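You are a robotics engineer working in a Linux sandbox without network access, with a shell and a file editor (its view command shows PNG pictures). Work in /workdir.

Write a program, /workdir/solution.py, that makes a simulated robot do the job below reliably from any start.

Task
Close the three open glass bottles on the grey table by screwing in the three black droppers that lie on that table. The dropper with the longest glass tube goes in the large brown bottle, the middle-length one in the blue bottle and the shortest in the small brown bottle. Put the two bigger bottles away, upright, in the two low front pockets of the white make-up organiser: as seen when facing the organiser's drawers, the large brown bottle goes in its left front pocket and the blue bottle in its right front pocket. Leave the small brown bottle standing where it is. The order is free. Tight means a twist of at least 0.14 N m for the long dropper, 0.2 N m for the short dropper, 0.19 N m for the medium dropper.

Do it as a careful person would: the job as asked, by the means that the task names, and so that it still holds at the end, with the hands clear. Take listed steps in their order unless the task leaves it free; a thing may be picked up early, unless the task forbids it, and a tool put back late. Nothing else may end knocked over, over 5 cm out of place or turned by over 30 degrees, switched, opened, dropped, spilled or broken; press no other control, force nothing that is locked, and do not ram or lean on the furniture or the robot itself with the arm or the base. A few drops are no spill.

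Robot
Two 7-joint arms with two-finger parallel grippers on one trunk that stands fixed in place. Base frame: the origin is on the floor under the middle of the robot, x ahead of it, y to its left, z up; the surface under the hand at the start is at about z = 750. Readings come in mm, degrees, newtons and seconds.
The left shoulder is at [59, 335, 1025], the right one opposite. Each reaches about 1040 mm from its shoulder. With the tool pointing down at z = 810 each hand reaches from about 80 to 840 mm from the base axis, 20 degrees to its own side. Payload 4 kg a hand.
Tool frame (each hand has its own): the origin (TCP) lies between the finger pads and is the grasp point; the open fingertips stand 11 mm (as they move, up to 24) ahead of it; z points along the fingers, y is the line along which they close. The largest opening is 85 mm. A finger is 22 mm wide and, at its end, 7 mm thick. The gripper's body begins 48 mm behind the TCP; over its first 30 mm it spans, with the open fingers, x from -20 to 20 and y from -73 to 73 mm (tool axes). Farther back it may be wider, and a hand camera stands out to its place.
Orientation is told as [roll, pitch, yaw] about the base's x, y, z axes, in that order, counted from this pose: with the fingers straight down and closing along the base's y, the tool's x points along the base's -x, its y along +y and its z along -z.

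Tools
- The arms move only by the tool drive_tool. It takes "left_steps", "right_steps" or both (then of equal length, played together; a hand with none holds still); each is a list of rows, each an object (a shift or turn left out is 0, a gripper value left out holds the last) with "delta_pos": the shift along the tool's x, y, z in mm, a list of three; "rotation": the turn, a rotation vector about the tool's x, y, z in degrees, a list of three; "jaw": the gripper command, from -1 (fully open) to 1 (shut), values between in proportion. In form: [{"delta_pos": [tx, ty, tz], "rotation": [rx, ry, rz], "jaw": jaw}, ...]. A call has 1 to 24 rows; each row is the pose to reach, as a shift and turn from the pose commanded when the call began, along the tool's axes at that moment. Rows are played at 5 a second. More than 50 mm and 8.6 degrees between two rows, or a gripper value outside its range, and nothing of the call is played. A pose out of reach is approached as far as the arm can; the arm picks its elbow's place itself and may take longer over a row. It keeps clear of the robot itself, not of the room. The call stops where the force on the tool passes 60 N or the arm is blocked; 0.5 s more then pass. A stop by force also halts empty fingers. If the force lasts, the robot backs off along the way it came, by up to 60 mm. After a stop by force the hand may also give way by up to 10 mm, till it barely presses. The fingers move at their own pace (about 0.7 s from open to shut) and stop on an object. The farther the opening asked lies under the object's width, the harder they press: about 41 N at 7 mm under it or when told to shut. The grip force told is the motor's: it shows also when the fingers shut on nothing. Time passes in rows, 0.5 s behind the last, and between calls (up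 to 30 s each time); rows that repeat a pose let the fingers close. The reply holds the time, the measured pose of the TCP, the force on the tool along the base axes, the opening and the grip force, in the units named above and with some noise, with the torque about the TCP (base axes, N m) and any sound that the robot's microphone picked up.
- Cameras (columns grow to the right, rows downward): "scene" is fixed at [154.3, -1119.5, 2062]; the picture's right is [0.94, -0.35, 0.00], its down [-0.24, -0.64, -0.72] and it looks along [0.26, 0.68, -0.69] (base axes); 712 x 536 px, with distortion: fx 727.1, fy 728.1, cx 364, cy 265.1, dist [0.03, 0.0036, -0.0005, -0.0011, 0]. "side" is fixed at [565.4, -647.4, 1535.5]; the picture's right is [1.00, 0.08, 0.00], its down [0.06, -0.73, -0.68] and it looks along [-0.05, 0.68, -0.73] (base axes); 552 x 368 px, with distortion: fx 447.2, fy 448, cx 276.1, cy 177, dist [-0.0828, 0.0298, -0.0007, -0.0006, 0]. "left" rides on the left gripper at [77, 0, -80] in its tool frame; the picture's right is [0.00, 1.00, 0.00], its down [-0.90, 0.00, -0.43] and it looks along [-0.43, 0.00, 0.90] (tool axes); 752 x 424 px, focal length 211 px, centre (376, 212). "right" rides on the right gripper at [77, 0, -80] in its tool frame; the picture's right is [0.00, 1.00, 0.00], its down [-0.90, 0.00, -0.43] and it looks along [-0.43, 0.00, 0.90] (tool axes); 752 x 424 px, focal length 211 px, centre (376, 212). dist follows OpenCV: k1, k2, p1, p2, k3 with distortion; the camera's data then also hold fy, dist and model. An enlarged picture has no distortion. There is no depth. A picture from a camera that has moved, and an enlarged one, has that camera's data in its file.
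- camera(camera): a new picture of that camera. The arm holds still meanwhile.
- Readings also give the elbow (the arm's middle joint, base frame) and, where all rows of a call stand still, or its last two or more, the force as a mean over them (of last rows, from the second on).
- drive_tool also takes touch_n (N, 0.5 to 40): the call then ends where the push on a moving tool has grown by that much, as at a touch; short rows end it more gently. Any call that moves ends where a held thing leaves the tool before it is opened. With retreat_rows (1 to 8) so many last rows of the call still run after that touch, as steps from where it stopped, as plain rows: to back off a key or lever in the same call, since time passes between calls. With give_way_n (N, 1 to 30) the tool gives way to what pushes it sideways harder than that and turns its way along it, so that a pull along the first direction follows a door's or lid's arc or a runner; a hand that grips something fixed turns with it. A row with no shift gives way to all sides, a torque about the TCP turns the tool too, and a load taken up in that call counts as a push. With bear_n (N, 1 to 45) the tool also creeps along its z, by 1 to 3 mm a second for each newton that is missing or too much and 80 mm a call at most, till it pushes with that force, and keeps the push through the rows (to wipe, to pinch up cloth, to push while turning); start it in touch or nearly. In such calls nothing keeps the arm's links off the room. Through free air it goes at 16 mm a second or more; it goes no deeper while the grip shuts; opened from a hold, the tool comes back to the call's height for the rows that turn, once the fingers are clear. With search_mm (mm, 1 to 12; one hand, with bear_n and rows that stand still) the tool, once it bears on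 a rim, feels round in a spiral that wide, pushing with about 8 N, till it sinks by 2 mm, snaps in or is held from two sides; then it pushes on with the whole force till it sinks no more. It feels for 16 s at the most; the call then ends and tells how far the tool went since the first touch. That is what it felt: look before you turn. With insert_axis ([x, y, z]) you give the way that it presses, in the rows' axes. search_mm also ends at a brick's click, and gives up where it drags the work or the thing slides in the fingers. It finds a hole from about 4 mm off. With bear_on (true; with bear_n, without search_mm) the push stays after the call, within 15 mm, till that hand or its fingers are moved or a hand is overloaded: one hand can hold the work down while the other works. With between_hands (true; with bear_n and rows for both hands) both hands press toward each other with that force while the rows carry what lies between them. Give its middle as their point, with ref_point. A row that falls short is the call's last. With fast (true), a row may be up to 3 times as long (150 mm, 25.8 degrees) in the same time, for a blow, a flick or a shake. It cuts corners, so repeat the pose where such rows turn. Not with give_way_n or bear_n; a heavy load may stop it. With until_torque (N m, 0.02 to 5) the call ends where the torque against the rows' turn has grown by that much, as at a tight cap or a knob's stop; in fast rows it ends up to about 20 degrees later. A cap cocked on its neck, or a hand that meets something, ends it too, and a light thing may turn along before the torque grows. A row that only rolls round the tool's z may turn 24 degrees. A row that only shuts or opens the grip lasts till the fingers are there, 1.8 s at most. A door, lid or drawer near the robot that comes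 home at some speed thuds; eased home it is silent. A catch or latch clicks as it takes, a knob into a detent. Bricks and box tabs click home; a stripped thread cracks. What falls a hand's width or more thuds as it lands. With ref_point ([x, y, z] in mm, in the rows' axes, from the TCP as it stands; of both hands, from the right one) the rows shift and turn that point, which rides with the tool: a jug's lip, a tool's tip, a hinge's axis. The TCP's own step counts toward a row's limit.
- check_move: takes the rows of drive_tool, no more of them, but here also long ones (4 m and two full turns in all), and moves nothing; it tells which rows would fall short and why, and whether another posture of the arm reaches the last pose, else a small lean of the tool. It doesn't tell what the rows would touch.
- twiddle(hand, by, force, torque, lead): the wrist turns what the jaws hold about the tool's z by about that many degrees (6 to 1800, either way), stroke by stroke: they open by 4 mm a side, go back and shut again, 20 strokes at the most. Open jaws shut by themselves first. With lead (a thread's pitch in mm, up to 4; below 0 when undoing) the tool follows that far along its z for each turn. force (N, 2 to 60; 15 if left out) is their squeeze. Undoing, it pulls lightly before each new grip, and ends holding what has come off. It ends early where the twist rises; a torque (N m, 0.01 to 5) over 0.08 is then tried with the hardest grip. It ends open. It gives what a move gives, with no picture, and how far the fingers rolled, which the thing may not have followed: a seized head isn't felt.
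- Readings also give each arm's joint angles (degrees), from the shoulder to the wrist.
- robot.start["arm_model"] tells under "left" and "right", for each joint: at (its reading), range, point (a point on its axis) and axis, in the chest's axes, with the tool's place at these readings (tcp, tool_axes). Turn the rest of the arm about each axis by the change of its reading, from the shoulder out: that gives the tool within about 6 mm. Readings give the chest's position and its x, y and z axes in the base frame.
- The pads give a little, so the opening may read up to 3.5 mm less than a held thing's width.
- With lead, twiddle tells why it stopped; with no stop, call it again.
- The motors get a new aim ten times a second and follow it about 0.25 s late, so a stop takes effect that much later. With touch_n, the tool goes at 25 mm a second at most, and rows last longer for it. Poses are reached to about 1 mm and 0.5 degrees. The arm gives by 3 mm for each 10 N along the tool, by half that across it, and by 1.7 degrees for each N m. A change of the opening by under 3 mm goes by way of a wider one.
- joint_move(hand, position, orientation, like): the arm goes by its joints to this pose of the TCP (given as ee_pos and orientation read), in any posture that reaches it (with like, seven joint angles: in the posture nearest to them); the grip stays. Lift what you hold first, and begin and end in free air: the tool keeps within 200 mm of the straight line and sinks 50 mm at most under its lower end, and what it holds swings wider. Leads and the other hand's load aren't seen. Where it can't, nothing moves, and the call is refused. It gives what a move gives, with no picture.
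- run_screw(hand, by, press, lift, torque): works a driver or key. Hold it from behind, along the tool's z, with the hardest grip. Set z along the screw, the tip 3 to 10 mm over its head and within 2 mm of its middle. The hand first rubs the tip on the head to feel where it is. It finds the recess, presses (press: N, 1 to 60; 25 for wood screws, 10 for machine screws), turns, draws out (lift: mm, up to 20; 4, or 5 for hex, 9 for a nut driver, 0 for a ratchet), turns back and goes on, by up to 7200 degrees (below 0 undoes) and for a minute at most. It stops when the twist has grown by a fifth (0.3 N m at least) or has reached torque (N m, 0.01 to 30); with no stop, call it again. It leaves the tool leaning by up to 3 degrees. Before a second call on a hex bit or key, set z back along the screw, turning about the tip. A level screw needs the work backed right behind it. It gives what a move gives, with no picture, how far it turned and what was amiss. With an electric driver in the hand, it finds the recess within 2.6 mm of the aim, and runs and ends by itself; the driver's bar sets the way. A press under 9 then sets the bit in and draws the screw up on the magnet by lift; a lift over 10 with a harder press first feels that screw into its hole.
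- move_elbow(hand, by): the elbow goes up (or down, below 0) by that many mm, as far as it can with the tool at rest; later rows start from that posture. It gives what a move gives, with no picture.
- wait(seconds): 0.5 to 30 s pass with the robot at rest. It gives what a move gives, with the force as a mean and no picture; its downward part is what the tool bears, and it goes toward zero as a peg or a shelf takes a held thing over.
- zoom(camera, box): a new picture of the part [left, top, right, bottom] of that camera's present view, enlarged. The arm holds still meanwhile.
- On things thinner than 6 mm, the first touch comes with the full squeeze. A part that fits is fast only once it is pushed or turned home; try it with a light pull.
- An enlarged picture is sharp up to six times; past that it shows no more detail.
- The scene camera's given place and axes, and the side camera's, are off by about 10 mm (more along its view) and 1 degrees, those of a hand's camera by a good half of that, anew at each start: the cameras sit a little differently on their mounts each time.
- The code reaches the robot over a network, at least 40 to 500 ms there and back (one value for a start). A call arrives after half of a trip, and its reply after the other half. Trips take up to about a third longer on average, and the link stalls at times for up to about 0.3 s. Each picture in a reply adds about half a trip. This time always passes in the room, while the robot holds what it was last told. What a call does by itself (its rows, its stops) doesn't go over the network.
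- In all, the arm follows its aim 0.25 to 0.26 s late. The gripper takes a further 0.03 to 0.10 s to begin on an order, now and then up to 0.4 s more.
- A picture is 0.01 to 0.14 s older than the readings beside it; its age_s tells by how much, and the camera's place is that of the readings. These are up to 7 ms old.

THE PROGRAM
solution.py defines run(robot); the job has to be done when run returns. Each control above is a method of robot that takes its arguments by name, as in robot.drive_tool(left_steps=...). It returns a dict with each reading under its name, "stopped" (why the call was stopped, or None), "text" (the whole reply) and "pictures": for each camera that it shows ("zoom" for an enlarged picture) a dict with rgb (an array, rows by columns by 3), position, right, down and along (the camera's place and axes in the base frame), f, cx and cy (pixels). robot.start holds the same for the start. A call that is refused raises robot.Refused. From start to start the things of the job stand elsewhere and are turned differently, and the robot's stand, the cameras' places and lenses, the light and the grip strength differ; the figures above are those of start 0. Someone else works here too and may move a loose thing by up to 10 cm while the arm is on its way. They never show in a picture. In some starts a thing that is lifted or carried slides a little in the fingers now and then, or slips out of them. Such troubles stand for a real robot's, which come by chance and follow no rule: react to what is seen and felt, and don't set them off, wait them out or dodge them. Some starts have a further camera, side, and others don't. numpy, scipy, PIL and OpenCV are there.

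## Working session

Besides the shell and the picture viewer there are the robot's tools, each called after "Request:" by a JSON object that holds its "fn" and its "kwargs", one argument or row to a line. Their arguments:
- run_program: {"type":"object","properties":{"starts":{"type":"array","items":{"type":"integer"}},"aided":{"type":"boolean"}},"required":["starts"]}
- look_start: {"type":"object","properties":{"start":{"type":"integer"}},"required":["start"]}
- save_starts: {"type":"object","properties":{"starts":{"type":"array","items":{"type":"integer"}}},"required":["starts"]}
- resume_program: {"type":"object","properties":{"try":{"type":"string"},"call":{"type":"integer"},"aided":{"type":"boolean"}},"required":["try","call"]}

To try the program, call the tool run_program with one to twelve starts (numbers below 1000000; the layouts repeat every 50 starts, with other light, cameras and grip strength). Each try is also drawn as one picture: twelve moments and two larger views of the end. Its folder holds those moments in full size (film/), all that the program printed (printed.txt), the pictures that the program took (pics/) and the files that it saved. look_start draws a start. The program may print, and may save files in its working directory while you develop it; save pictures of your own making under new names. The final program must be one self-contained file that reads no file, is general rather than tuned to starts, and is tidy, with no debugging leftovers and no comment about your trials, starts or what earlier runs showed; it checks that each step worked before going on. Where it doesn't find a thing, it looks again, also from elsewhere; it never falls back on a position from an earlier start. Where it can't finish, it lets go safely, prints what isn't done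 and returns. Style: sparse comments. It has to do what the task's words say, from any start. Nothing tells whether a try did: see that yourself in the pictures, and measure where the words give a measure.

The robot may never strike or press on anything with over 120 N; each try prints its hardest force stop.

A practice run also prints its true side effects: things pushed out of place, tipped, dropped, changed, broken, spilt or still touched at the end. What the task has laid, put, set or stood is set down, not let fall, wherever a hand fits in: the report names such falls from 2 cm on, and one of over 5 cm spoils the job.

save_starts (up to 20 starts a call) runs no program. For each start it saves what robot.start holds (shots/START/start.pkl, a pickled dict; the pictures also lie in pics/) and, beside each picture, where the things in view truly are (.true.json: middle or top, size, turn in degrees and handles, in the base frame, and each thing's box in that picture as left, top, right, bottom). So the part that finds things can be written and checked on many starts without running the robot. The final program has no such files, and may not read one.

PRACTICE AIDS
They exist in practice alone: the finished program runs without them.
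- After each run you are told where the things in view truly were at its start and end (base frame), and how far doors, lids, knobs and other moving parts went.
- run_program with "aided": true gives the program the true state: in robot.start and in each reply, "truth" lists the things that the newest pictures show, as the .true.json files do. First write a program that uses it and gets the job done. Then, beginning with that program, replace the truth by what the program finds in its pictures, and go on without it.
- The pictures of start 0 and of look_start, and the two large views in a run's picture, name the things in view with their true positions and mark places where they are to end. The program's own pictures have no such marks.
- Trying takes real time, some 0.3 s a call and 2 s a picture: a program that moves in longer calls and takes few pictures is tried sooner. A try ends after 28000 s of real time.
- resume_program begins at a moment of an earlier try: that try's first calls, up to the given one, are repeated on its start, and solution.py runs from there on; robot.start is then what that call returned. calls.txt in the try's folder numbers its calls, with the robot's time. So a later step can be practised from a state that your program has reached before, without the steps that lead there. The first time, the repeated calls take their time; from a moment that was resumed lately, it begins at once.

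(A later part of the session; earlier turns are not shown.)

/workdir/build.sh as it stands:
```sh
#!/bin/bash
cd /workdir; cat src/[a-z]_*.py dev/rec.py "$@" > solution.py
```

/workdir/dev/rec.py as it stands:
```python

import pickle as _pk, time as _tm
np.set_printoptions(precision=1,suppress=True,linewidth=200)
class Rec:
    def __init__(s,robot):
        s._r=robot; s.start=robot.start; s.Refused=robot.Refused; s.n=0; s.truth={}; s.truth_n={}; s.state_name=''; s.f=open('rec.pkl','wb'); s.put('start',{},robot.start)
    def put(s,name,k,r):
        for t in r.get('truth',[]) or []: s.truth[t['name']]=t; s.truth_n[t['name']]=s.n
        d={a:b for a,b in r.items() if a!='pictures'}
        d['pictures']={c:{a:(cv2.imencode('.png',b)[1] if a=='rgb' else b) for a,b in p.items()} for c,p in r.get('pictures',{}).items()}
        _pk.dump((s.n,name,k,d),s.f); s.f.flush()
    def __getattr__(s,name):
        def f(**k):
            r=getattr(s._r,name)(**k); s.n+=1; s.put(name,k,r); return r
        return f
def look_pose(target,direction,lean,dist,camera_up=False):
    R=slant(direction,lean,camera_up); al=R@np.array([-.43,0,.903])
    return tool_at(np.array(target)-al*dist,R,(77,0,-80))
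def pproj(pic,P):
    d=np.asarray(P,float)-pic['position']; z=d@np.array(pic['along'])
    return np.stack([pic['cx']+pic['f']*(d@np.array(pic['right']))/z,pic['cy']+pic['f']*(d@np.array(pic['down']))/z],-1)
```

```bash
cd /workdir && cat src/d_find.py src/d_look.py
```

```text
# ---------------------------------------------------------------- bottles and organiser

def glass(bottle):
    """The convex parts of a bottle's outline."""
    r, top, base = bottle.radius - 0.5, bottle.height, bottle.height - 19
    dome = [(bottle.shoulder + u * (base - bottle.shoulder), 9 + (r - 9) * np.sqrt(1 - u * u)) for u in (0, 0.4, 0.7, 0.9, 1)]
    return [solid([(0, r - 2), (2.5, r)] + dome), solid([(base - 1, 9.7), (top - 15, 9.7)]),
            solid([(top - 15, 7.7), (top - 0.8, 7.7), (top - 0.3, 7.2)]), solid([(top - 9, 8.4), (top - 3.5, 8.4)])]


def level_grid(reach, step):
    line = np.arange(-reach, reach + step / 2, step)
    return np.array([(x, y, 0.0) for x in line for y in line])


def contrast(view, place, parts, kind, shifts, hidden=None):
    """For each shift of a thing, how much stronger the map is just inside its outline than just outside."""
    scale = view.scale(place[:3, 3])
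    points, _, normal = outline(view, place, parts, 3 * scale)
    out = normal @ view.camera()[:3, :2].T * max(2.2, 1.5 / scale)
    points = carry(place, points) + np.asarray(shifts, float)[:, None]
    inner, outer = view.project(points - out), view.project(points + out)
    covered = view.map("robot") if hidden is None else view.map("robot") | hidden
    seen = view.inside(inner) & view.inside(outer) & (sample(covered, inner) == 0)
    step = sample(view.map(kind), inner) - sample(view.map(kind), outer)
    return (step * seen).sum(1) / np.maximum(seen.sum(1), 0.6 * seen.shape[1] + 1)


def blobs(view, kind, level, least, most):
    """Where the coloured patches of a fitting area (mm2) would be at this height."""
    count, _, stats, middles = cv2.connectedComponentsWithStats((view.map(kind) > 0.4).astype(np.uint8))
    for k in range(1, count):
        middle = view.on_level(middles[k], level)
        scale = view.scale(middle)
        if on_table(middle) and scale > 0.25 and least < stats[k, 4] / scale ** 2 < most:
            yield middle, max(stats[k, 2:4]) / scale


def find_bottles(view, bottle, table, hidden=None):
    """Places where the bottle may stand in this view, as (contrast, frame), the likeliest first."""
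    found = []
    for middle, size in blobs(view, bottle.colour, table + 0.6 * bottle.height, 120, 9000):
        place = pose((middle[0], middle[1], table))
        for reach, step in ((min(20 + size / 2, 90), 3.0), (3, 1.0)):
            shifts = level_grid(reach, step)
            scores = contrast(view, place, glass(bottle), bottle.colour, shifts, hidden)
            place = shifted(place, shifts[scores.argmax()])
        found.append((scores.max(), place))
    return sorted((f for f in found if f[0] > 0.2), key=lambda f: -f[0])


def fit_bottle(views, bottle, place, hidden=None, reaches=(4, 2, 1, 1)):
    """Fit a standing bottle to the views; gives its frame and the contrast of its outline."""
    parts = glass(bottle)
    for reach in reaches:
        traces = [Trace(v, place, parts, bottle.colour, reach, hidden, 0.04) for v in views]
        x = robust_fit(lambda y: np.concatenate([t.misfit(shifted(place, (*y[:2], 0)), swell=y[2] * t.scale) for t in traces]),
                       np.zeros(3), lambda y: y / (10, 10, 0.05), reach)
        place = shifted(place, (*x[:2], 0))
    return place, min(contrast(v, place, parts, bottle.colour, [(0, 0, 0)], hidden)[0] for v in views)


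def fit_cap(view, bottle, place):
    """Fit a closed bottle by its dropper's head; gives its frame and the contrast of the head's outline."""
    shifts = level_grid(14, 2.0)
    place = shifted(place, shifts[contrast(view, bottle.collar(place), HEAD, "dark", shifts).argmax()])
    for reach in (3, 1.5, 1):
        trace = Trace(view, bottle.collar(place), HEAD, "dark", reach)
        x = robust_fit(lambda y: trace.misfit(bottle.collar(shifted(place, (*y, 0)))), np.zeros(2), lambda y: y / 5, reach)
        place = shifted(place, (*x, 0))
    return place, contrast(view, bottle.collar(place), HEAD, "dark", [(0, 0, 0)])[0] * min(1.0, trace.seen / 0.8)


KNOBS = [solid([(z - 7, 4), (z - 3, 7.5), (z + 3, 7.5), (z + 7, 4)]) + (x, 1.7, 0) for z in (34.5, 91.5) for x in (-13, -5)]
WIRES = np.array([((22.5, -50, 123), (22.5, 50, 123)), ((22.5, 50, 123), (157, 50, 123)), ((22.5, -50, 123), (157, -50, 123)),
                  ((0, -73, 60.3), (0, 73, 60.3)), ((0, 75.5, 5), (0, 75.5, 118)), ((0, -75, 5), (0, -75, 118)),
                  ((86, 88, 96), (86, 183, 96)), ((86, -88, 96), (86, -183, 96))], float)


def find_knobs(view, table):
    """Where the organiser's two brass knobs fit best, as (contrast, the organiser's frame facing the robot)."""
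    best = (0.0, None)
    for middle, _ in blobs(view, "brown", table + 91.5, 60, 900):
        place, shifts = pose((middle[0] + 9, middle[1] - 1.7, table)), level_grid(10, 1.0)
        scores = np.sqrt(np.prod([np.maximum(contrast(view, place, KNOBS[k:k + 2], "brown", shifts), 0.05) for k in (0, 2)], 0))
        best = max(best, (scores.max(), shifted(place, shifts[scores.argmax()])), key=lambda b: b[0])
    return best


def fit_organiser(view, place):
    """Fit the organiser's edges, starting from its knobs; gives its frame and the share of the edges that shows."""
    light = cv2.GaussianBlur(view.map("light"), (0, 0), 1.0)
    slope = np.hypot(cv2.Sobel(light, cv2.CV_32F, 1, 0), cv2.Sobel(light, cv2.CV_32F, 0, 1)) / 8
    edges = cv2.GaussianBlur(np.clip(slope / 0.05, 0, 1), (0, 0), 1.2) * (view.map("robot") == 0)
    points = np.concatenate([np.linspace(a, b, 16) for a, b in WIRES])
    for angles, shifts in ((np.arange(-40, 40.1, 1.0), level_grid(6, 1.5)), (np.arange(-1, 1.1, 0.25), level_grid(1.5, 0.5))):
        options = [swung(place, carry(place, (-9, 1.7, 0)), a * UP) for a in angles]
        pixels = view.project(np.array([carry(T, points) for T in options])[:, None] + shifts[:, None])
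        scores = (sample(edges, pixels) * view.inside(pixels)).mean(2)
        k, j = np.unravel_index(scores.argmax(), scores.shape)
        place = shifted(options[k], shifts[j])
    return place, scores.max()


# ---------------------------------------------------------------- looking

# Ways to look, as (direction toward the hand's own side, lean, distance, camera up).
OVERVIEWS = [((660, 0), (-15, 50, 370, True)), ((520, 0), (0, 0, 340, False)), ((680, 220), (-35, 50, 330, True)),
             ((520, 260), (0, 0, 340, False)), ((700, -160), (-10, 40, 340, True)), ((720, 420), (0, 35, 340, True))]
CALIBRATION = [(0, -10, 300, False), (0, 30, 175, False), (170, 0, 250, False), (0, 45, 240, True), (-70, 45, 175, True),
               (90, 0, 230, False), (-40, 35, 210, True), (0, 10, 220, False)]


class Eyes:
    """Finds the things of the job with the hand cameras."""

    def __init__(self, mover, bottles):
        self.mover, self.room, self.bottles = mover, mover.room, bottles
        self.droppers = [b.dropper for b in bottles]
        self.mounts = {h: np.zeros(6) for h in HANDS}
        self.doubt = 3.0

    def view(self, hand, picture):
        mover = self.mover
        return View(picture, self.mounts[hand], hand, mover.tool(hand), mover.opening(hand), mover.body(OTHER[hand]))

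    def wide(self, hand):
        self.mover.call("wait", seconds=0.5)
        return self.view(hand, self.mover.call("camera", camera=hand)["pictures"][hand])

    def close(self, hand, points, margin):
        """An enlarged picture of the points, or None where they are out of view."""
        lens, mount = self.mover.robot.start["pictures"][hand], self.mounts[hand]
        p = carry(inverse(self.mover.tool(hand) @ CAMERA @ pose(mount[:3], turn(mount[3:]))), np.atleast_2d(points))
        if p[:, 2].max() < 30:
            return None
        p[:, 2] = np.maximum(p[:, 2], 30)
        size = np.array(lens["rgb"].shape[1::-1])
        pixels = np.clip((lens["cx"], lens["cy"]) + lens["f"] * p[:, :2] / p[:, 2:], 0, size)
        middle = (pixels.min(0) + pixels.max(0)) / 2
        if (middle < 15).any() or (middle > size - 15).any():
            return None
        half = size * min(max(((np.ptp(pixels, axis=0) / 2 + margin * lens["f"] / p[:, 2].min()) / size).max(), 1 / 12), 0.45)
        middle = np.clip(middle, half, size - half)
        box = [int(round(v)) for v in (*(middle - half), *(middle + half))]
        return self.view(hand, self.mover.call("zoom", camera=hand, box=box)["pictures"]["zoom"])

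    def look_at(self, hand, target, way):
        """Bring a hand's camera to look at a point; False where the arm can't get there."""
        direction, lean, distance, camera_up = way
        axes = slant(SIDE[hand] * direction, lean, camera_up)
        goal = tool_at(target, axes, carry(CAMERA, (0, -0.15 * distance, distance)))
        return self.mover.reach(hand, goal)

    def heads(self, wide):
        """The dropper heads that lie in a wide view."""
        found = [h for middle, _ in dark_patches(wide, self.room.table) for h in self.heads_at(wide.hand, middle, 32)]
        return [h for k, h in enumerate(found) if all(norm(h[:3, 3] - g[:3, 3]) > 12 for g in found[:k])]

    def heads_at(self, hand, point, margin):
        view = self.close(hand, point, margin)
        return [] if view is None else find_heads(view, self.room.table, self.doubt)

    def tube_view(self, hand, head):
        return self.close(hand, carry(head, [(0, 0, -5), (0, 0, 112)]), 12)

    def spot_dropper(self, hand, dropper):
        """Look for a dropper where it was last seen; True if it lies there or close by."""
        self.mover.call("wait", seconds=0.5)
        for head in self.heads_at(hand, carry(dropper.place, (0, 0, -16)), 34):
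            if norm(head[:3, 3] - dropper.place[:3, 3]) < 30:
                dropper.place = head
                return True
        return False

    def cover(self, view, bottle):
        """Where the other bottles may hide a bottle in a view."""
        balls = [b.balls() for b in self.bottles if b is not bottle and b.place is not None]
        return view.paint_balls(np.vstack(balls)) if balls else None

    def spot_bottle(self, hand, bottle, guess=None):
        """Look for a bottle where it was last seen, or at a guess; True if it stands there or close by."""
        guess = bottle.place if guess is None else guess
        if guess[2, 2] < 0.9:
            return self.spot_fallen(hand, bottle, carry(bottle.collar(guess), (0, 0, -16)))
        view = self.close(hand, carry(guess, [(0, 0, 0), (0, 0, bottle.height + 25 * bottle.capped)]), bottle.radius + 8)
        if view is None:
            return False
        if bottle.capped:
            place, score = fit_cap(view, bottle, guess)
            found = score > 0.42
        else:
            hidden, shifts = self.cover(view, bottle), level_grid(14, 2.0)
            scores = contrast(view, guess, glass(bottle), bottle.colour, shifts, hidden)
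            scores[len(shifts) // 2] += 0.1 * (guess is bottle.place)
            place, score = fit_bottle([view], bottle, shifted(guess, shifts[scores.argmax()]), hidden)
            found = score > (0.33 if bottle.colour == "brown" else 0.2)
        log('  spot', bottle.name, hand, place[:3, 3], score * 100, truth=bottle)
        if found:
            bottle.place = place
        return found

    def spot_fallen(self, hand, bottle, point):
        """Look for a closed bottle that lies on the table with its head near a point."""
        view = self.close(hand, point, 34)
        for head in find_heads(view, self.room.table + bottle.radius - COLLAR_RADIUS) if view else []:
            place = lying([*lying_values(head)[:4], 0]) @ inverse(bottle.collar(np.eye(4)))
            whole = self.close(hand, carry(place, [(0, 0, 0), (0, 0, bottle.height)]), bottle.radius + 8)
            score = contrast(whole, place, glass(bottle)[:1], bottle.colour, [(0, 0, 0)])[0] if whole else 0.0
            log('  fallen', bottle.name, hand, carry(place, bottle.height / 2 * UP), score * 100, truth=bottle)
            if score > 0.12:
                bottle.place = place
                return True
        return False

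    def find_bottle(self, wide, bottle):
        """Look for a bottle in its pocket, where it was, and wherever a wide view hints at it."""
        hand, room = wide.hand, self.room
        if bottle.closed and bottle.pocket:
            bottle.stowed = self.spot_bottle(hand, bottle, pose(room.goal(bottle)))
            if bottle.stowed:
                return True
        guesses = [guess for _, guess in find_bottles(wide, bottle, room.table, self.cover(wide, bottle))]
        guesses = ([] if bottle.place is None else [bottle.place]) + guesses
        if any(self.spot_bottle(hand, bottle, guess) for guess in [g for g in guesses if room.before(g[:3, 3])][:4]):
            return True
        patches = dark_patches(wide, room.table + bottle.radius - COLLAR_RADIUS) if bottle.capped else []
        return any(self.spot_fallen(hand, bottle, point) for point, _ in patches if room.before(point))

    def spot_organiser(self, wide):
        score, guess = find_knobs(wide, self.room.table)
        view = self.close(wide.hand, carry(guess, WIRES.reshape(-1, 3)), 25) if score > 0.3 else None
        if view is not None:
            score, guess = find_knobs(view, self.room.table)
            if score > 0.45:
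                place, score = fit_organiser(view, guess)
                if score > 0.55:
                    self.room.organiser = place
                    return True
        return False

    def overviews(self):
        """Wide views of the table from one place after another."""
        for (x, y), way in OVERVIEWS:
            for hand in sorted(HANDS, key=lambda h: (self.mover.held[h] is not None, self.mover.resting(h))):
                if self.mover.held[hand] is None and self.mover.rest(OTHER[hand]) and self.look_at(
                        hand, (x, SIDE[hand] * y, self.room.table + 30), way):
                    yield self.wide(hand)
                    if not y:
                        break

    def search(self, bottles, heads, organiser):
        """Look over the table till these bottles, so many dropper heads and the organiser are seen.

        Gives the heads, each with the length of its tube.
        """
        found = []
        for wide in self.overviews():
            organiser = organiser and not self.spot_organiser(wide)
            bottles = [bottle for bottle in bottles if not self.find_bottle(wide, bottle)]
            caps = [b.collar(b.place) for b in self.bottles if b.capped and b.place is not None]
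            for head in self.heads(wide) if len(found) < heads else []:
                if all(norm((head - other)[:2, 3]) > 22 for other in caps + [h for h, _ in found]):
                    view = self.tube_view(wide.hand, head) if self.doubt < 1 else None
                    found.append((head, view and tube_length([view], head)))
            if not bottles and not organiser and len(found) >= heads:
                break
        for bottle in bottles:
            bottle.place = None
        return found

    def calibrate(self, heads):
        """Look at the heads from many sides to correct the cameras; gives the heads with views of their tubes."""
        sightings, tubes = [{} for _ in heads], [[] for _ in heads]
        for hand in sorted(HANDS, key=self.mover.resting):
            self.mover.rest(OTHER[hand])
            own = sorted(heads, key=lambda h: -SIDE[hand] * h[1, 3])[:2]
            target, count = np.mean([carry(h, (0, 0, -16)) for h in own], 0), 0
            for way in CALIBRATION:
                if count < 5 and self.look_at(hand, target, way):
                    self.mover.call("wait", seconds=0.5)
                    seen = False
                    for head, sighting, tube in zip(heads, sightings, tubes):
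                        middle = carry(head, (0, 0, -16))
                        view = self.close(hand, middle, 38) if norm(middle - target) < 200 else None
                        for place in find_heads(view, self.room.table, self.doubt) if view else []:
                            if norm((place[:3, 3] - head[:3, 3])[:2]) < 35:
                                sighting[view], seen = place, True
                                if sum(v.hand == hand for v in sighting) < 3:
                                    tube.append(self.tube_view(hand, place))
                    count += seen
        kept = [k for k, sighting in enumerate(sightings) if len(sighting) > 1]
        sightings = [sightings[k] for k in kept]
        if any(sum(v.hand == h for s in sightings for v in s) < 4 for h in HANDS):
            raise Trouble("too few good views of the droppers to correct the cameras")
        for _ in range(2):
            self.room.table, heads, match = calibrate([v for s in sightings for v in s], sightings, self.room.table)
            if min(match.values()) > 0.4:
                break
            sightings = [{v: p for v, p in s.items() if match[v] > 0.4} or s for s in sightings]
        self.doubt = 0.3
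        return [(head, [v for v in tubes[k] if v]) for head, k in zip(heads, kept)]

    def survey(self):
        heads = [head for head, _ in self.search(self.bottles, 3, True)]
        if not heads or self.room.organiser is None:
            raise Trouble("the droppers or the organiser are not to be seen")
        for dropper, head in zip(self.droppers, heads):
            dropper.place = head
        measured = [(head, tube_length(views, head) if views else None) for head, views in self.calibrate(heads)]
        log('tubes', np.array([m[1] for m in measured], float))
        self.name_droppers(measured, self.droppers)
        self.search(self.bottles, 0, True)

    def review(self):
        """Find everything anew."""
        loose = [b.dropper for b in self.bottles if not b.capped]
        measured = self.search(self.bottles, len(loose), True)
        for dropper in loose[:]:
            same = [k for k, (head, _) in enumerate(measured)
                    if dropper.place is not None and np.abs(head - dropper.place)[:3, 3].max() < 5]
            if same:
                dropper.place = measured.pop(same[0])[0]
                loose.remove(dropper)
        self.name_droppers(measured, loose)
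        for bottle in self.bottles:
            if not bottle.capped and bottle.dropper.place is None and bottle.standing():
                bottle.capped = self.capped(bottle)

    def capped(self, bottle):
        """Whether a dropper sits in the bottle's neck."""
        for wide in self.overviews():
            view = self.close(wide.hand, carry(bottle.collar(bottle.place), (0, 0, -20)), 40)
            if view is not None:
                place, score = fit_cap(view, bottle, bottle.place)
                return score > 0.42 and norm((place - bottle.place)[:3, 3]) < 12
        return False

    @staticmethod
    def name_droppers(measured, droppers):
        """Give each dropper the head whose tube has its length."""
        measured = measured + [(None, None)] * (len(droppers) - len(measured))
        best = min(itertools.permutations(measured, len(droppers)),
                   key=lambda order: sum(abs(length - d.tube) ** 1.5 for (_, length), d in zip(order, droppers) if length))
        for dropper, (head, _) in zip(droppers, best):
            dropper.place = head
```

```bash
cd /workdir && cat src/c_vision.py
```

```text
# ---------------------------------------------------------------- pictures and outlines

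def solid(profile):
    """Points on a convex body of revolution round z, from (z, radius) pairs."""
    a = np.arange(40) * np.pi / 20
    return np.vstack([np.column_stack([r * np.cos(a), r * np.sin(a), np.full(40, float(z))]) for z, r in profile])


def box_corners(low, high):
    return np.array(list(itertools.product(*zip(low, high))), float)


HEAD = [solid([(0, 10.05), (-0.6, 10.45), (-16.1, 10.25), (-17.2, 9.45)]),
        solid([(-17.2, 7.55), (-18.5, 7.45), (-19.4, 6.45)]),
        solid([(-19.4, 4.95), (-24.9, 5.1)]),
        solid([(-24.9, 5.1), (-29.9, 5.8), (-33.8, 5.95), (-36.8, 5.55), (-38.5, 4.35), (-39.4, 1.95)])]
CAMERA = pose((77, 0, -80), np.array([(0, 1, 0), (-0.903, 0, -0.43), (-0.43, 0, 0.903)]).T)
COLLAR_RADIUS = 11.0


class View:
    """A picture with its camera; mount is the camera's correction, shared by all views of that camera."""

    def __init__(self, picture, mount, hand, tool, opening, others):
        self.rgb = np.asarray(picture["rgb"], np.float32)
        self.grey = self.rgb.mean(2)
        axes = np.column_stack([picture[k] for k in ("right", "down", "along")])
        self.given = pose(carry(tool, CAMERA[:3, 3]), Rotation.from_matrix(axes).as_matrix())
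        self.f, self.centre = float(picture["f"]), np.array([picture["cx"], picture["cy"]], float) - 0.5
        self.mount, self.hand, self.tool, self.opening, self.others = mount, hand, tool, opening, others
        self.maps = {}

    def camera(self, mount=None):
        mount = self.mount if mount is None else mount
        return self.given @ pose(mount[:3], turn(mount[3:6]))

    def project(self, points, mount=None):
        p = carry(inverse(self.camera(mount)), points)
        return self.centre + self.f * p[..., :2] / np.maximum(p[..., 2:], 1.0)

    def rays(self, pixels):
        xy = (np.asarray(pixels, float) - self.centre) / self.f
        return np.concatenate([xy, np.ones_like(xy[..., :1])], -1) @ self.camera()[:3, :3].T

    def on_level(self, pixels, z):
        eye, rays = self.camera()[:3, 3], self.rays(pixels)
        return eye + rays * (z - eye[2]) / np.minimum(rays[..., 2:], -1e-3)

    def scale(self, point):
        """Pixels to a millimetre at a point."""
        return self.f / max(carry(inverse(self.camera()), point)[2], 1.0)

    def inside(self, pixels, border=2):
        size = np.array(self.grey.shape[::-1])
        return ((pixels >= border) & (pixels <= size - 1 - border)).all(-1)

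    def paint(self, parts, grow=0):
        mask = np.zeros(self.grey.shape, np.uint8)
        for part in parts:
            if carry(inverse(self.camera()), part)[:, 2].min() > 5:
                hull = cv2.convexHull(np.round(np.clip(self.project(part), -3e4, 3e4) * 8).astype(np.int32))
                cv2.fillConvexPoly(mask, hull, 1, shift=3)
        return cv2.dilate(mask, np.ones((2 * grow + 1,) * 2, np.uint8)) if grow else mask

    def paint_balls(self, balls):
        ring = solid([(0, 1)])[::3] @ self.camera()[:3, :3].T
        return self.paint([ball[:3] + ball[3] * ring for ball in balls])

    def map(self, kind):
        if kind not in self.maps:
            self.maps[kind] = getattr(self, "_" + kind)()
        return self.maps[kind]

    def _robot(self):
        """Where the robot itself may stand in the picture."""
        tip, half = finger_reach(self.opening), self.opening / 2
        parts = [box_corners((-20, -42, -75), (20, 42, -47))]
        for s in (-1, 1):
            parts += [box_corners((-12, s * (half - 1), tip - 40), (12, s * (half + 15), tip + 1)),
                      np.vstack([box_corners((-19, s * (half - 1), tip - 55), (19, s * (half + 33), tip - 40)),
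                                 box_corners((-19, s * 8, -78), (19, s * 76, -68))])]
        return self.paint([carry(self.tool, p) for p in parts], grow=int(self.f / 40)) | self.paint_balls(self.others)

    def _dark(self):
        """0 on the table, 1 on what is black."""
        size = int(np.clip(self.f / 3, 30, 400))
        small = cv2.resize(self.grey, None, fx=16 / size, fy=16 / size, interpolation=cv2.INTER_AREA)
        ground = cv2.morphologyEx(small, cv2.MORPH_CLOSE, np.ones((13, 13), np.uint8))
        ground = cv2.resize(cv2.blur(ground, (3, 3)), self.grey.shape[::-1])
        share = self.grey / np.maximum(ground, 20)
        return np.clip(-np.log(share + 0.12) / 1.5, 0, 1)

    def _light(self):
        return np.log(self.grey + 12)

    def tint(self, weights):
        tint = np.log(self.rgb + 12) @ np.array(weights, np.float32)
        return np.clip((tint - np.median(tint) - 0.06) / 0.5, 0, 1)

    def _brown(self):
        return self.tint((1, 0, -1))

    def _blue(self):
        return self.tint((-0.5, -0.5, 1))


def on_table(point):
    return 200 < point[0] < 1100 and abs(point[1]) < 650


def sample(image, pixels):
    pixels = np.asarray(pixels, np.float32)
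    return ndimage.map_coordinates(image, [pixels[..., 1], pixels[..., 0]], order=1, mode="nearest")


def outline(view, place, parts, spacing):
    """Points of a thing (in its own frame) that lie on its outline, with their pixels and outward normals."""
    hulls = []
    for part in parts:
        uv = view.project(carry(place, part))
        order = cv2.convexHull(uv.astype(np.float32), returnPoints=False).ravel()
        edge = np.roll(uv[order], -1, 0) - uv[order]
        length = np.linalg.norm(edge, axis=1) + 1e-9
        hulls.append((uv[order], part[order], edge, length, edge[:, ::-1] * (1, -1) / length[:, None]))
    found = []
    for k, (uv, points, edge, length, normal) in enumerate(hulls):
        ends = np.cumsum(length)
        along = np.arange(spacing / 2, ends[-1], spacing)
        i = np.searchsorted(ends, along)
        part = 1 - ((ends[i] - along) / length[i])[:, None]
        at = uv[i] + part * edge[i]
        keep = np.ones(len(i), bool)
        for j, (corners, _, _, _, sides) in enumerate(hulls):
            if j != k:
                keep &= (((at + spacing / 2 * normal[i])[:, None] - corners) * sides).sum(2).max(1) > spacing / 4
        found.append((points[i] + part * (np.roll(points, -1, 0)[i] - points[i]), at, normal[i], keep))
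    points, at, normal, keep = (np.concatenate(column) for column in zip(*found))
    return points[keep], at[keep], normal[keep]


def find_edges(view, image, at, normal, reach, least, hidden=None):
    """Along each normal, the nearest strong fall of the image: its offset, and whether there is one."""
    steps = np.arange(-reach - 1, reach + 1.01, 0.5)
    line = sample(image, at[:, None] + steps[:, None] * normal[:, None])
    fall = -ndimage.gaussian_filter1d(line, 1.6, axis=1, order=1, mode="nearest") * 2
    k = 1 + (fall * (1 - 0.4 * (steps / (reach + 1)) ** 2))[:, 1:-1].argmax(1)
    a, b, c = (fall[np.arange(len(k)), k + d] for d in (-1, 0, 1))
    offset = steps[k] + 0.25 * np.clip((a - c) / np.minimum(a - 2 * b + c, -1e-9), -2, 2)
    seen = view.inside(at, 3) & (sample(view.map("robot"), at) == 0)
    if hidden is not None:
        seen &= sample(hidden, at) == 0
    return offset, seen & (b > least) & (b >= a) & (b >= c), seen


class Trace:
    """The edges found along the outline of a thing in one view."""

    def __init__(self, view, place, parts, kind, reach, hidden=None, least=0.06):
        scale = view.scale(place[:3, 3])
        points, at, normal = outline(view, place, parts, max(1.5, scale))
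        offset, good, seen = find_edges(view, view.map(kind), at, normal, max(1.5, reach * scale), least, hidden)
        self.view, self.points, self.normal = view, points[good], normal[good]
        self.edges = (at + offset[:, None] * normal)[good]
        self.scale, self.spread = scale, 0.25 + 0.06 * scale
        self.seen = seen.mean() if len(seen) else 0.0
        self.match = (good & (np.abs(offset) < 0.7 + 0.3 * scale)).sum() / max(seen.sum(), 1)

    def misfit(self, place, mount=None, swell=0.0):
        apart = self.view.project(carry(place, self.points), mount) - self.edges
        return ((apart * self.normal).sum(1) + swell) / self.spread


def robust_fit(misfit, x, prior, softness=1.0):
    """Least squares that gives little weight to stray edges; prior holds the rows that always count."""
    x = np.array(x, float)
    for _ in range(4):
        r, p = misfit(x), prior(x)
        weight = np.concatenate([1 / np.sqrt(1 + (r / softness) ** 2), np.ones(len(p))])
        both = np.concatenate([r, p])
        J = np.column_stack([(np.concatenate([misfit(x + d), prior(x + d)]) - both) / 1e-2 for d in np.eye(len(x)) * 1e-2])
        x -= np.linalg.lstsq(J * weight[:, None], both * weight, rcond=None)[0]
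    return x


# ---------------------------------------------------------------- droppers

def lying(x):
    """The frame of something lying at x, y, z, pointing in a direction and dipping by an angle."""
    axis = heading(x[3]) * np.cos(np.radians(x[4])) - UP * np.sin(np.radians(x[4]))
    side = heading(x[3] + 90)
    return pose(x[:3], np.column_stack([np.cross(side, axis), side, axis]))


def lying_values(place):
    axis = place[:3, 2]
    return np.array([*place[:3, 3], bearing(axis), -np.degrees(np.arcsin(axis[2]))])


def resting(x, table, doubt=0.05):
    """How far a dropper's values are from lying on the table."""
    return np.array([(x[2] - table - COLLAR_RADIUS) / doubt, (x[4] - 1.0) / 1.0])


def fit_head(views, place, table, doubt=0.05, reaches=(4, 3, 2, 1, 1)):
    """Fit a lying dropper's black head to the views; gives its frame and the share of its outline that matches."""
    x = lying_values(place)
    for reach in reaches:
        traces = [Trace(v, lying(x), HEAD, "dark", reach) for v in views]
        start = x.copy()
        x = robust_fit(lambda y: np.concatenate([t.misfit(lying(y)) for t in traces]), x,
                       lambda y: np.concatenate([resting(y, table, doubt), (y - start) / 20]), reach)
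    traces = [Trace(v, lying(x), HEAD, "dark", 1) for v in views]
    return lying(x), min(t.match * min(1.0, t.seen / 0.75) for t in traces)


def dark_patches(view, table):
    """Patches of about a dropper head's size, as (where they would lie on the table, mask)."""
    mask = cv2.morphologyEx((view.map("dark") > 0.6).astype(np.uint8), cv2.MORPH_CLOSE, np.ones((3, 3), np.uint8))
    thin = max(3, int(view.f / 100))
    mask = cv2.morphologyEx(mask, cv2.MORPH_OPEN, np.ones((thin, thin), np.uint8))
    count, labels, stats, middles = cv2.connectedComponentsWithStats(mask)
    for k in range(1, count):
        middle = view.on_level(middles[k], table + COLLAR_RADIUS)
        scale = view.scale(middle)
        if on_table(middle) and scale > 0.35 and 200 < stats[k, 4] / scale ** 2 < 1600 and max(stats[k, 2:4]) < 90 * scale:
            if view.map("robot")[labels == k].mean() < 0.6:
                yield middle, labels == k


def find_heads(view, table, doubt=0.05):
    """The frames of the dropper heads that lie on the table in an enlarged view."""
    heads = []
    for middle, patch in dark_patches(view, table):
        best = (0.5, None)
        for direction in range(0, 360, 15):
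            place = lying([*(middle + 15.5 * heading(direction)), direction, 0])
            model = view.paint([carry(place, p) for p in HEAD]) > 0
            best = max(best, ((model & patch).sum() / (model | patch).sum(), place), key=lambda b: b[0])
        if best[1] is not None:
            place, match = fit_head([view], best[1], table, doubt)
            if match > 0.55:
                heads.append(place)
    return heads


def calibrate(views, sightings, table):
    """Fit the mounts of the hand cameras and the table's height to the heads seen from many sides.

    sightings holds, for each head, its frame in each view that shows it. Gives the table's height,
    the frames of the heads and, for each view, the share of the outline that matches.
    """
    mounts = {v.hand: v.mount for v in views}
    hands = list(mounts)
    first = 6 * len(hands) + 2
    x = np.concatenate([mounts[h] for h in hands] + [[table, 0.0]]
                       + [lying_values(next(iter(s.values()))) for s in sightings])
    pairs = [(k, v) for k, s in enumerate(sightings) for v in s]

    def head(y, k):
        return y[first + 5 * k:first + 5 * k + 5]

    def misfit(y):
        places = [lying(head(y, k)) for k in range(len(sightings))]
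        return np.concatenate([t.misfit(places[k], y[6 * hands.index(v.hand):][:6], y[first - 1])
                               for (k, v), t in zip(pairs, traces)])

    def prior(y):
        rows = [y[6 * i:6 * i + 6] / (5, 5, 9, 0.55, 0.55, 0.55) for i in range(len(hands))]
        rows += [[(y[first - 2] - table) / 3, y[first - 1] / 0.2]]
        return np.concatenate(rows + [resting(head(y, k), y[first - 2]) for k in range(len(sightings))])

    traces = [Trace(v, sightings[k][v], HEAD, "dark", 1) for k, v in pairs]
    for softness in (100, 10, 3, 1, 1):
        x = robust_fit(misfit, x, prior, softness)
        for i, h in enumerate(hands):
            mounts[h][:] = x[6 * i:6 * i + 6]
        if softness < 10:
            traces = [Trace(v, lying(head(x, k)), HEAD, "dark", 1.5) for k, v in pairs]
    return x[first - 2], [lying(head(x, k)) for k in range(len(sightings))], {t.view: t.match for t in traces}


def less_backdrop(view, backdrop):
    """A view's light, less that of another view from the same place."""
    fine = [np.clip(cv2.GaussianBlur(v.map("light"), (0, 0), 1) - cv2.GaussianBlur(v.map("light"), (0, 0), 3), -0.05, 0.05)
            for v in (view, backdrop)]
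    shift = np.zeros(2)
    for _ in range(8):
        moved = ndimage.shift(fine[1], shift, order=1)
        rest, slopes = (fine[0] - moved).ravel(), np.array(np.gradient(moved)).reshape(2, -1)
        weighted = slopes / (1 + (rest / 0.02) ** 2)
        shift -= np.clip(np.linalg.solve(weighted @ slopes.T + 1e-6 * np.eye(2), weighted @ rest), -1, 1)
    return view.map("light") - ndimage.shift(backdrop.map("light"), shift, order=1, mode="nearest")


def tube_marks(view, light, place, along, reach):
    """How much the view looks like a glass tube at each distance along a dropper and each offset across it.

    A tube shows as fine lines at both its walls and none just outside. Also gives the offsets, and their direction.
    """
    axis = carry(place, along[:, None] * UP)
    side = unit(np.cross(place[:3, 2], axis.mean(0) - view.camera()[:3, 3]))
    offsets = np.arange(-8 * (reach + 6), 8 * (reach + 6) + 1) / 8
    pixels = view.project(axis[:, None] + offsets[:, None] * side)
    strip = ndimage.uniform_filter1d(sample(light, pixels), 7, axis=0)
    lines = np.minimum(np.abs(strip - ndimage.gaussian_filter1d(strip, 4, axis=1)), 0.05) * view.inside(pixels)
    across = np.arange(-48, 49) / 8

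    def band(low, high):
        kernel = (across >= low) & (across <= high)
        return ndimage.correlate1d(lines, kernel / kernel.sum(), axis=1)[:, 48:-48]

    walls = np.minimum(band(-3.1, -2.1), band(2.1, 3.1))
    return (walls + band(-3.1, 3.1)) / 2 - (band(-5.5, -3.9) + band(3.9, 5.5)) / 2, offsets[48:-48], side


def straight_lines(marks, firsts, slopes):
    """The marks along straight lines, as (first offset, slope, distance); all counted in samples."""
    rows = np.arange(len(marks))
    columns = np.round(firsts[:, None, None] + slopes[:, None] * rows).astype(int)
    return marks[rows, np.clip(columns, 0, marks.shape[1] - 1)]


def tube_end(shown, along):
    """Where the tube's marks end; they surely show along its first stretch."""
    return along[np.cumsum(shown - 0.35 * np.median(shown[:40])).argmax()]


def tube_length(views, place):
    """The length of a lying dropper's tube."""
    along, shown = np.arange(5, 112, 0.5), 0.0
    for view in views:
        marks, offsets, _ = tube_marks(view, view.map("light"), place, along, 12)
        tried = straight_lines(marks, np.flatnonzero(np.abs(offsets) <= 0.75), np.arange(-0.4, 0.401, 0.01))
        tried = tried.reshape(-1, len(along))
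        shown = shown + tried[np.cumsum(tried - 0.001, axis=1)[:, 50:].max(1).argmax()]
    return tube_end(shown, along)


def fit_tube(views, tools, backdrop, grip, tube):
    """Where a dropper that hangs in another hand's view lies in its tool, from its glass tube.

    Gives that frame, how strongly the tube shows, and how much farther than expected its tip is.
    """
    x, lights = np.zeros(4), [less_backdrop(view, backdrop) for view in views]

    def frame(y):
        return grip @ pose((y[0], y[1], 0), turn((y[2], y[3], 0)))

    for reach in (16, 3, 2):
        planes, strengths, ends = [], [], []
        for view, light, tool in zip(views, lights, tools):
            place = tool @ frame(x)
            along = np.arange(6, tube + 14, 0.5)
            pixels = view.project(carry(place, along[:, None] * UP))
            covered = (sample(cv2.blur(light, (9, 9)), pixels) < -0.3) & (along < min(30, tube - 20))
            along = along[view.inside(pixels, 4) & (along > along[covered].max(initial=0) + 2)]
            sure = int((along < tube - 8).sum())
            if sure < 18:
                return grip, 0.0, 0.0
            marks, offsets, side = tube_marks(view, light, place, along, reach)
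            firsts, slopes = np.arange(len(offsets)), np.arange(-reach, reach + 0.1, 0.125) * 8 / max(sure, 80)
            scores = ndimage.gaussian_filter(straight_lines(marks[:sure], firsts, slopes).mean(2), 1.5)
            strays = (offsets[:, None] / 16) ** 2 + ((offsets[:, None] + slopes * sure / 8) / 20) ** 2
            i, j = np.unravel_index((scores * np.exp(-strays)).argmax(), scores.shape)
            a, b = (carry(place, along[k] * UP) + (offsets[i] + slopes[j] * k / 8) * side for k in (0, sure))
            eye = view.camera()[:3, 3]
            planes.append((tool, eye, unit(np.cross(a - eye, b - eye)), along[[0, sure]]))
            strengths.append(scores[i, j])
            ends.append(tube_end(straight_lines(marks, firsts[[i]], slopes[[j]])[0, 0], along))

        def misfit(y):
            apart = [(carry(tool @ frame(y), at[:, None] * UP) - eye) @ normal / 0.15 for tool, eye, normal, at in planes]
            return np.concatenate(apart + [y / (2.0, 2.0, 6.0, 6.0), [carry(frame(y), (0, 0, -6))[1] / 0.3]])

        x = least_squares(misfit, x).x
    return frame(x), min(strengths), float(np.mean(ends)) - tube
```

```bash
cd /workdir && cat src/e_plan.py; cat dev/x_fall.py dev/env.py dev/show.py dev/tr.py
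```

```text
# ---------------------------------------------------------------- planning the grasps

PICK_LEAN = 45.0
PICK_POINT = np.array([-3.9, 0.0, 26.1])  # where the middle of the collar's rim lies in the tool when picked
# Grasps of a lying collar, as (lean, turned about, roll round the collar, the rim's place in the tool).
SLANTING = (PICK_LEAN, False, 0, tuple(PICK_POINT))
FROM_TOP = [(0.0, False, 0, (-8, 0, 14.5)), (0.0, True, 0, (8, 0, 14.5))]
FALLEN = [(lean, False, roll, point) for roll in (0, 20, -20)
          for lean, point in ((45.0, (-5, 0, 23)), (20.0, (-8, 0, 18)), (0.0, (-10, 0, 15)))]
TURN_POINT = np.array([-7.0, 0.0, 26.5])  # the same while screwing
CARRY_POINT = np.array([-6.5, 0.0, 21.0])  # and while carrying
HOLD_POINT = np.array([0.0, 0.0, 10.0])  # where a held bottle's axis crosses the pads
LOOSE = 31.0  # opening that just clears a collar
WIDE = 42.0  # opening with which a collar is approached
HOVER = 15.0  # from a tube's tip to the mouth while it is measured
ABOVE = 55.0  # so much higher, the tube is out of the holder's view
SAG = 32.0  # so far a carried bottle may slide in the fingers
SKIM = 18.0  # how high it is carried over the table
FOREARM = np.array([(0, 0, -z, 48) for z in (250, 280, 310)], float)


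class Station:
    """How one hand holds a standing bottle while the other turns its dropper."""

    def __init__(self, worker, hold, lean, first, stroke):
        self.worker, self.holder = worker, OTHER[worker]
        self.hold, self.lean, self.first, self.stroke = hold, lean, first, stroke
        self.second = first - min(stroke, 50.0)
        self.back = -80 * heading(self.second)  # takes the worker out of the holder's way
        self.ease = self.holding = self.working = self.hover = None


def approach(T, back=65.0):
    """The way by which a slanting hand comes to a standing thing."""
    return between(shifted(T, 15 * UP - back * heading(bearing(T[:3, 2]))), T, step=17)


def from_above(path, room):
    """The path, begun from a height at which the hand is clear of any bottle."""
    rise = max(room.table + 165 - path[0][2, 3], 25)
    return between(shifted(path[0], (rise + 1) * UP), path[0], 30)[:-1] + path


def retreat(T):
    """The shift that draws a hand straight back."""
    return -70 * T[:3, 2]


def hold_path(foot, hold):
    direction, lean, height = hold
    return approach(tool_at(foot + height * UP, slant(direction, lean, True), HOLD_POINT))


def pick_path(head, grasp):
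    lean, flipped, roll, point = grasp
    rolled = turn(roll * head[:3, 2])
    T = tool_at(head[:3, 3], rolled @ slant(bearing(head[:3, 2]), lean, flipped), point)
    return [shifted(T, rolled @ (rise * UP)) for rise in (80, 55, 30, 8, 0)]


def turn_pose(rim, direction, lean, point=TURN_POINT):
    return tool_at(rim, slant(direction, lean, True), point)


def upright(grip, rim, direction):
    """The pose in which a held dropper hangs straight down from this point."""
    axes = slant(direction, PICK_LEAN, True)
    axes = turn(np.degrees(np.cross(axes @ grip[:3, 2], -UP))) @ axes
    return tool_at(rim, axes, grip[:3, 3])


def swept(path, balls):
    return np.vstack([moved_balls(T, balls) for T in path])


def plan_pick(mover, hand, thing, head, grasp=SLANTING):
    """The first posture for picking up, or laying down, a thing with its head at this place; None where there is no room."""
    path = from_above(pick_path(head, grasp), mover.room)
    balls, other = swept(path, hand_balls(WIDE)), mover.body(OTHER[hand])
    if mover.room.gap(balls, [thing], table=False) < 4 or ball_gap(balls, other) < 30:
        return None
    plan = mover.plan(hand, path, other)
    return plan and plan[1][0]


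def stations(mover, bottle, foot, worker):
    """Ways to close a bottle standing at foot, the roomiest first, judged by the hands alone."""
    room, holder, apart = mover.room, OTHER[worker], [bottle, bottle.dropper]
    rim = foot + (bottle.height - SKIRT) * UP
    working, holding = (np.vstack([hand_balls(width)[16:], FOREARM]) for width in (LOOSE, 2 * bottle.radius))
    directions = np.sort(np.arange(-30, 101, 10) * -SIDE[worker])
    rises = np.linspace(0, SKIRT + bottle.dropper.tube + HOVER + 5, 5)
    strokes = {}
    for lean in (45.0, 33.0):
        ways = [[turn_pose(rim, d, lean)] + [turn_pose(rim + rise * UP, d, PICK_LEAN, PICK_POINT) for rise in rises]
                for d in directions]
        balls = [swept(way, working) for way in ways]
        near = [norm(carry(way[0], FOREARM[-1, :3]) - mover.arms[worker].points[1]) < 715 for way in ways]
        strokes[lean] = balls, np.array([room.gap(b, apart) if ok else -1.0 for b, ok in zip(balls, near)])
    grips = {(65.0, 21.0), (70.0, 27.0)} if bottle.shoulder < 40 else {
        (lean, height) for lean in (70.0, 78.0) for height in (bottle.shoulder - 12, 0.5 * bottle.shoulder + 14)}
    found = []
    for direction, grip in itertools.product(np.arange(-10, 91, 10) * -SIDE[holder], sorted(grips)):
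        hold = (direction, *grip)
        path, coming = hold_path(foot, hold), hand_balls(2 * bottle.radius + 14)
        own = room.gap(swept(path, coming), [bottle], table=False)
        if own < 4 or room.gap(swept(path, coming[16:]), [bottle]) < 2:
            continue
        held = moved_balls(path[-1], holding)
        for lean, (balls, free) in strokes.items():
            gaps = np.minimum(free, [ball_gap(b, held) if f > 0 else -1 for b, f in zip(balls, free)])
            for count in (7, 6, 5, 4):
                for k in range(len(directions) - count + 1):
                    gap = min(gaps[k:k + count].min(), own)
                    if gap >= 4:
                        span = directions[k:k + count]
                        ease = (min(gap, 20) + 3 * count + lean / 10
                                - abs(abs(direction) - 45) / 15 - abs(abs(span.mean()) - 45) / 15)
                        found.append((ease, Station(worker, hold, lean, span.max(), 10.0 * (count - 1))))
    return sorted(found, key=lambda f: -f[0])


def plan_station(mover, bottle, foot, worker):
    """The best station that both arms can take, or None."""
    rim, tube = foot + (bottle.height - SKIRT) * UP, bottle.dropper.tube
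    holds, failed = {}, set()
    for ease, station in stations(mover, bottle, foot, worker):
        work = (station.lean, station.first, station.stroke)
        if work in failed:
            continue
        if station.hold not in holds:
            holds[station.hold] = mover.plan(station.holder, from_above(hold_path(foot, station.hold), mover.room))
        holding = holds[station.hold]
        if holding is None:
            continue
        high = rim + (SKIRT + tube + HOVER) * UP
        station.hover = high + ABOVE * UP
        path = [turn_pose(station.hover + shift, station.second, PICK_LEAN)
                for shift in (station.back, station.back / 2, 0, -ABOVE / 2 * UP)]
        coming = swept(path, np.vstack([hand_balls(WIDE), FOREARM]))
        path += [turn_pose(high, d, PICK_LEAN) for d in np.linspace(station.second, station.first, 4)]
        path += [turn_pose(at, station.first, PICK_LEAN) for at in np.linspace(high, rim, 4)[1:]]
        path += [turn_pose(rim, station.first - a, station.lean) for a in np.arange(0, station.stroke + 1, 10)]
        working = mover.plan(worker, path, mover.body(station.holder, holding[1][-1], 2 * bottle.radius))
        if working is not None and mover.room.gap(coming, [bottle, bottle.dropper]) > 4:
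            station.ease = ease - 2 * (working[0] + holding[0])
            station.holding, station.working = holding[1][0], working[1][0]
            return station
        failed.add(work)
    return None


def carry_ways(mover, bottle, hand, goal):
    """Ways to carry a bottle by its collar to a place, the roomiest first, as (grasp, corners, last pose)."""
    room, rise = mover.room, (bottle.height - SKIRT) * UP
    directions = np.arange(-48, 91, 6) * -SIDE[hand]

    def grasps(foot, opening, way):
        poses = [turn_pose(foot + rise, d, lean, CARRY_POINT) for d in directions for lean in (45.0, 30.0)]
        poses = [T for T in poses if norm(carry(T, FOREARM[-1, :3]) - mover.arms[hand].points[1]) < 720]
        return [(room.gap(swept(way(T), np.vstack([hand_balls(opening), FOREARM])), [bottle]), T) for T in poses]

    found = []
    ends = grasps(goal, LOOSE, lambda T: between(shifted(T, retreat(T)), T, 15))
    for (gap_a, A), (gap_b, B) in itertools.product(grasps(bottle.place[:3, 3], WIDE, approach), ends):
        if min(gap_a, gap_b) > 2 and abs(A[2, 2] - B[2, 2]) < 0.01:
            swing = abs(wrap(bearing(A[:3, 2]) - bearing(B[:3, 2])))
            ease = min(gap_a, 20) + min(gap_b, 20) - swing / 15 - abs(bearing(B[:3, 2])) / 30 - 10 * abs(A[2, 2])
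            found.append((ease, A, B))
    for _, A, B in sorted(found, key=lambda f: -f[0])[:25]:
        load = np.vstack([hand_balls(2 * COLLAR_RADIUS), FOREARM,
                          moved_balls(inverse(A), np.vstack([bottle.balls(), bottle.balls() - (0, 0, SAG, 0)]))])
        for corners in carry_corners(room, A, B, goal):
            if room.gap(swept(through(corners), load), [bottle], table=False) > 3:
                yield A, corners, B
                break


def carry_corners(room, A, B, goal):
    """Corners of ways from above one grasp to above another, the lowest way first."""
    inward = room.organiser[:3, 0]
    depth = (goal - room.organiser[:3, 3]) @ inward
    low, high, over = SKIM * UP, (SAG + 150) * UP, (SAG + 78) * UP
    before = shifted(B, -(depth + 48) * inward)
    last = [shifted(B, low)] if depth < 0 else [shifted(before, low), shifted(before, over), shifted(B, over)]
    yield [shifted(A, low)] + last
    for back in (50, 100):
        yield [shifted(A, low), shifted(A, low - back * inward), shifted(last[0], -back * inward)] + last
    yield [shifted(A, low), shifted(A, high), shifted(B, high), last[-1]]


def through(corners):
    return corners[:1] + [T for a, b in zip(corners, corners[1:]) for T in between(a, b, 25)]


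def plan_carry(mover, bottle, goal):
    """The hand, its first posture and its way for carrying a bottle to a place, or None."""
    for hand in sorted(HANDS, key=lambda h: -SIDE[h] * (goal[1] + bottle.place[1, 3])):
        for grasp, corners, end in carry_ways(mover, bottle, hand, goal):
            path = from_above(approach(grasp), mover.room) + through(corners + [end, shifted(end, retreat(end))])
            plan = mover.plan(hand, path, mover.body(OTHER[hand]))
            if plan is not None:
                return hand, plan[1][0], grasp, corners, end
    return None


def plan_setting(mover, hand, bottle, grip, spots):
    """The first posture and the last pose for standing a held bottle on one of these spots, or None."""
    balls = np.vstack([hand_balls(WIDE)[16:], FOREARM])
    for spot, direction in itertools.product(spots, (-40, -10, -70)):
        end = pose(spot) @ inverse(grip)
        end = swung(end, spot, (SIDE[hand] * direction - bearing(end[:3, 2])) * UP)
        path = between(shifted(end, 50 * UP), end, 10) + between(end, shifted(end, retreat(end)), 20)
        plan = mover.room.gap(swept(path, balls), [bottle]) > 10 and mover.plan(hand, path, mover.body(OTHER[hand]))
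        if plan:
            return plan[1][0], end
    return None


def free_spots(room, near, radius, apart):
    """Points of the table before the robot with so much room round them, the nearest first."""
    spots = [carry(room.organiser, (x, y, 0)) for x in range(-290, -69, 20) for y in range(-200, 241, 20)]
    spots = [p for p in spots if room.gap(np.array([(*p + z * UP, radius) for z in (10, 60)]), apart, table=False) > 0]
    return sorted(spots, key=lambda p: norm(p - near))
def lay(i,at,direction):
    J=JOB; m=J.mover; b=J.bottles[i]; J.let_go()
    hand,posture,grasp,corners,end=plan_carry(m,b,J.room.goal(b)); planned=b.place
    J.come_to(hand,b,posture,WIDE,lambda place: approach(shifted(grasp,(place-planned)[:3,3]))); J.shut_on(hand,22,'x'); m.take(hand,b); del J.exits[hand]
    m.glide(hand,shifted(m.aim[hand],50*UP),step=10)
    head=lying([*carry(J.room.organiser,(*at,b.radius)),direction,0]); g=(45.,False,0,CARRY_POINT)
    m.travel(hand,plan_pick(m,hand,b,head,g)); P=pick_path(head,g); m.glide(hand,P[0],step=20); m.glide(hand,P[-1],step=4,touch_n=3)
    log('laid',m.opening(hand),truth=b); J.exits[hand]=(WIDE,[100*UP]); J.leave(hand); J.recover(); log('seen',b.place,truth=b)
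def until(i):
    J=JOB; b=J.bottles[i]
    for _ in range(5):
        if b.done(): break
        try: log('step',b.name,save=True); J.step(b)
        except Trouble as t: log('TROUBLE',str(t)); J.recover()
RESUME=('023_start19',340,"lay(1,(-85,-200),70); FALLEN[:]=FALLEN[5:]; until(1)")
import sys,glob,time,os; sys.path.insert(0,'/workdir/dev'); sys.path.insert(0,'/workdir')
for _f in sorted(glob.glob('/workdir/src/[a-z]_*.py')): exec(compile(open(_f).read(),_f,'exec'))
from load import *; from mont import mont
np.set_printoptions(precision=2,suppress=True,linewidth=200)
def tool_of(st,h): return pose(st[h+'_ee_pos'],Rotation.from_euler('xyz',st[h+'_orientation'],degrees=True).as_matrix()@TOOL_DOWN)
def views_of(run,mounts=None,kinds=('camera','zoom'),a=0,b=10**9):
    mounts=mounts or {h:np.zeros(6) for h in HANDS}; st={}; V=[]; truth={}
    for n,name,k,d in load(run):
        st.update(d)
        for t in d.get('truth',[]) or []: truth[t['name']]=t
        if n>b: break
        if name in kinds and n>=a:
            for c,p in d['pictures'].items():
                h=k.get('camera',c)
                if h not in HANDS: continue
                o=OTHER[h]
                v=View(p,mounts[h],h,tool_of(st,h),st[h+'_width'],moved_balls(tool_of(st,o),hand_balls(float(np.clip(st[o+'_width'],0,85))))); v.n=n; v.truth=dict(truth); v.state=dict(st); V.append(v)
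    return V,mounts,truth
def bgr(v,g=0.7,tag=True):
    im=np.ascontiguousarray((255*(v.rgb[:,:,::-1]/255.)**g).astype(np.uint8))
    if tag: cv2.putText(im,f'{v.n} {v.hand}',(5,28),0,1,(0,255,255),2)
    return im
def dots(im,uv,c=(0,255,0),s=1):
    for u in np.asarray(uv).reshape(-1,2):
        if abs(u).max()<1e4: cv2.circle(im,(int(round((u[0]+.5)*s-.5)),int(round((u[1]+.5)*s-.5))),0,c,-1)
def log(*a,**k): pass
import re
def mounts_of(run):
    l=[l for l in open(f'/workdir/runs/{run}/log.txt') if 'survey' in l][0]
    return {h:np.array(re.search(h+r'=\[(.*?)\]',l).group(1).split(),float) for h in HANDS}
exec(open('/workdir/dev/env.py').read())
run=sys.argv[1]; a,b=int(sys.argv[2]),int(sys.argv[3]); cols=int(sys.argv[4]) if len(sys.argv)>4 else 5
V,_,_=views_of(run,a=a,b=b); V=[v for v in V if a<=v.n<=b]
mont([bgr(v) for v in V],cols,'v/a.png',min(1,1500/752/cols)); print([v.n for v in V])
import sys; sys.path.insert(0,'/workdir/dev')
from load import *
np.set_printoptions(precision=1,suppress=True,linewidth=220)
run=sys.argv[1]; h=sys.argv[2]; a=int(sys.argv[3]); b=int(sys.argv[4])
for n,name,k,d in load(run):
    if a<=n<=b:
        e=''
        if h+'_ee_pos' in d:
            r=k.get(h+'_steps')
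            e=f"{d['time']} {np.array(d[h+'_ee_pos'])} F{np.array(d[h+'_contact_force'])} T{d[h+'_ft_torque']} w{d[h+'_width']} g{d[h+'_gripper_force']} {len(r) if r else ''} {(d.get('stopped') or '')[:110]} {d.get('sound','')}"
        t=[f"{t['name']} {t['centre']} t{t['tilt']}" for t in d.get('truth',[]) or [] if len(sys.argv)>5 and sys.argv[5] in t['name'] and d['pictures']]
        print(n,name[:5],e,*t)
```

```bash
cd /workdir && ./build.sh dev/x_j.py && python -c "import ast;ast.parse(open('solution.py').read())" && ls runs | tail -5; du -sh runs; df -h /workdir | tail -1
```

```text
023_start23
023_start6
024_start19
025_start19
026_start19
3.1G	runs
/dev/vda        252G  4.7G   77G   6% /
```

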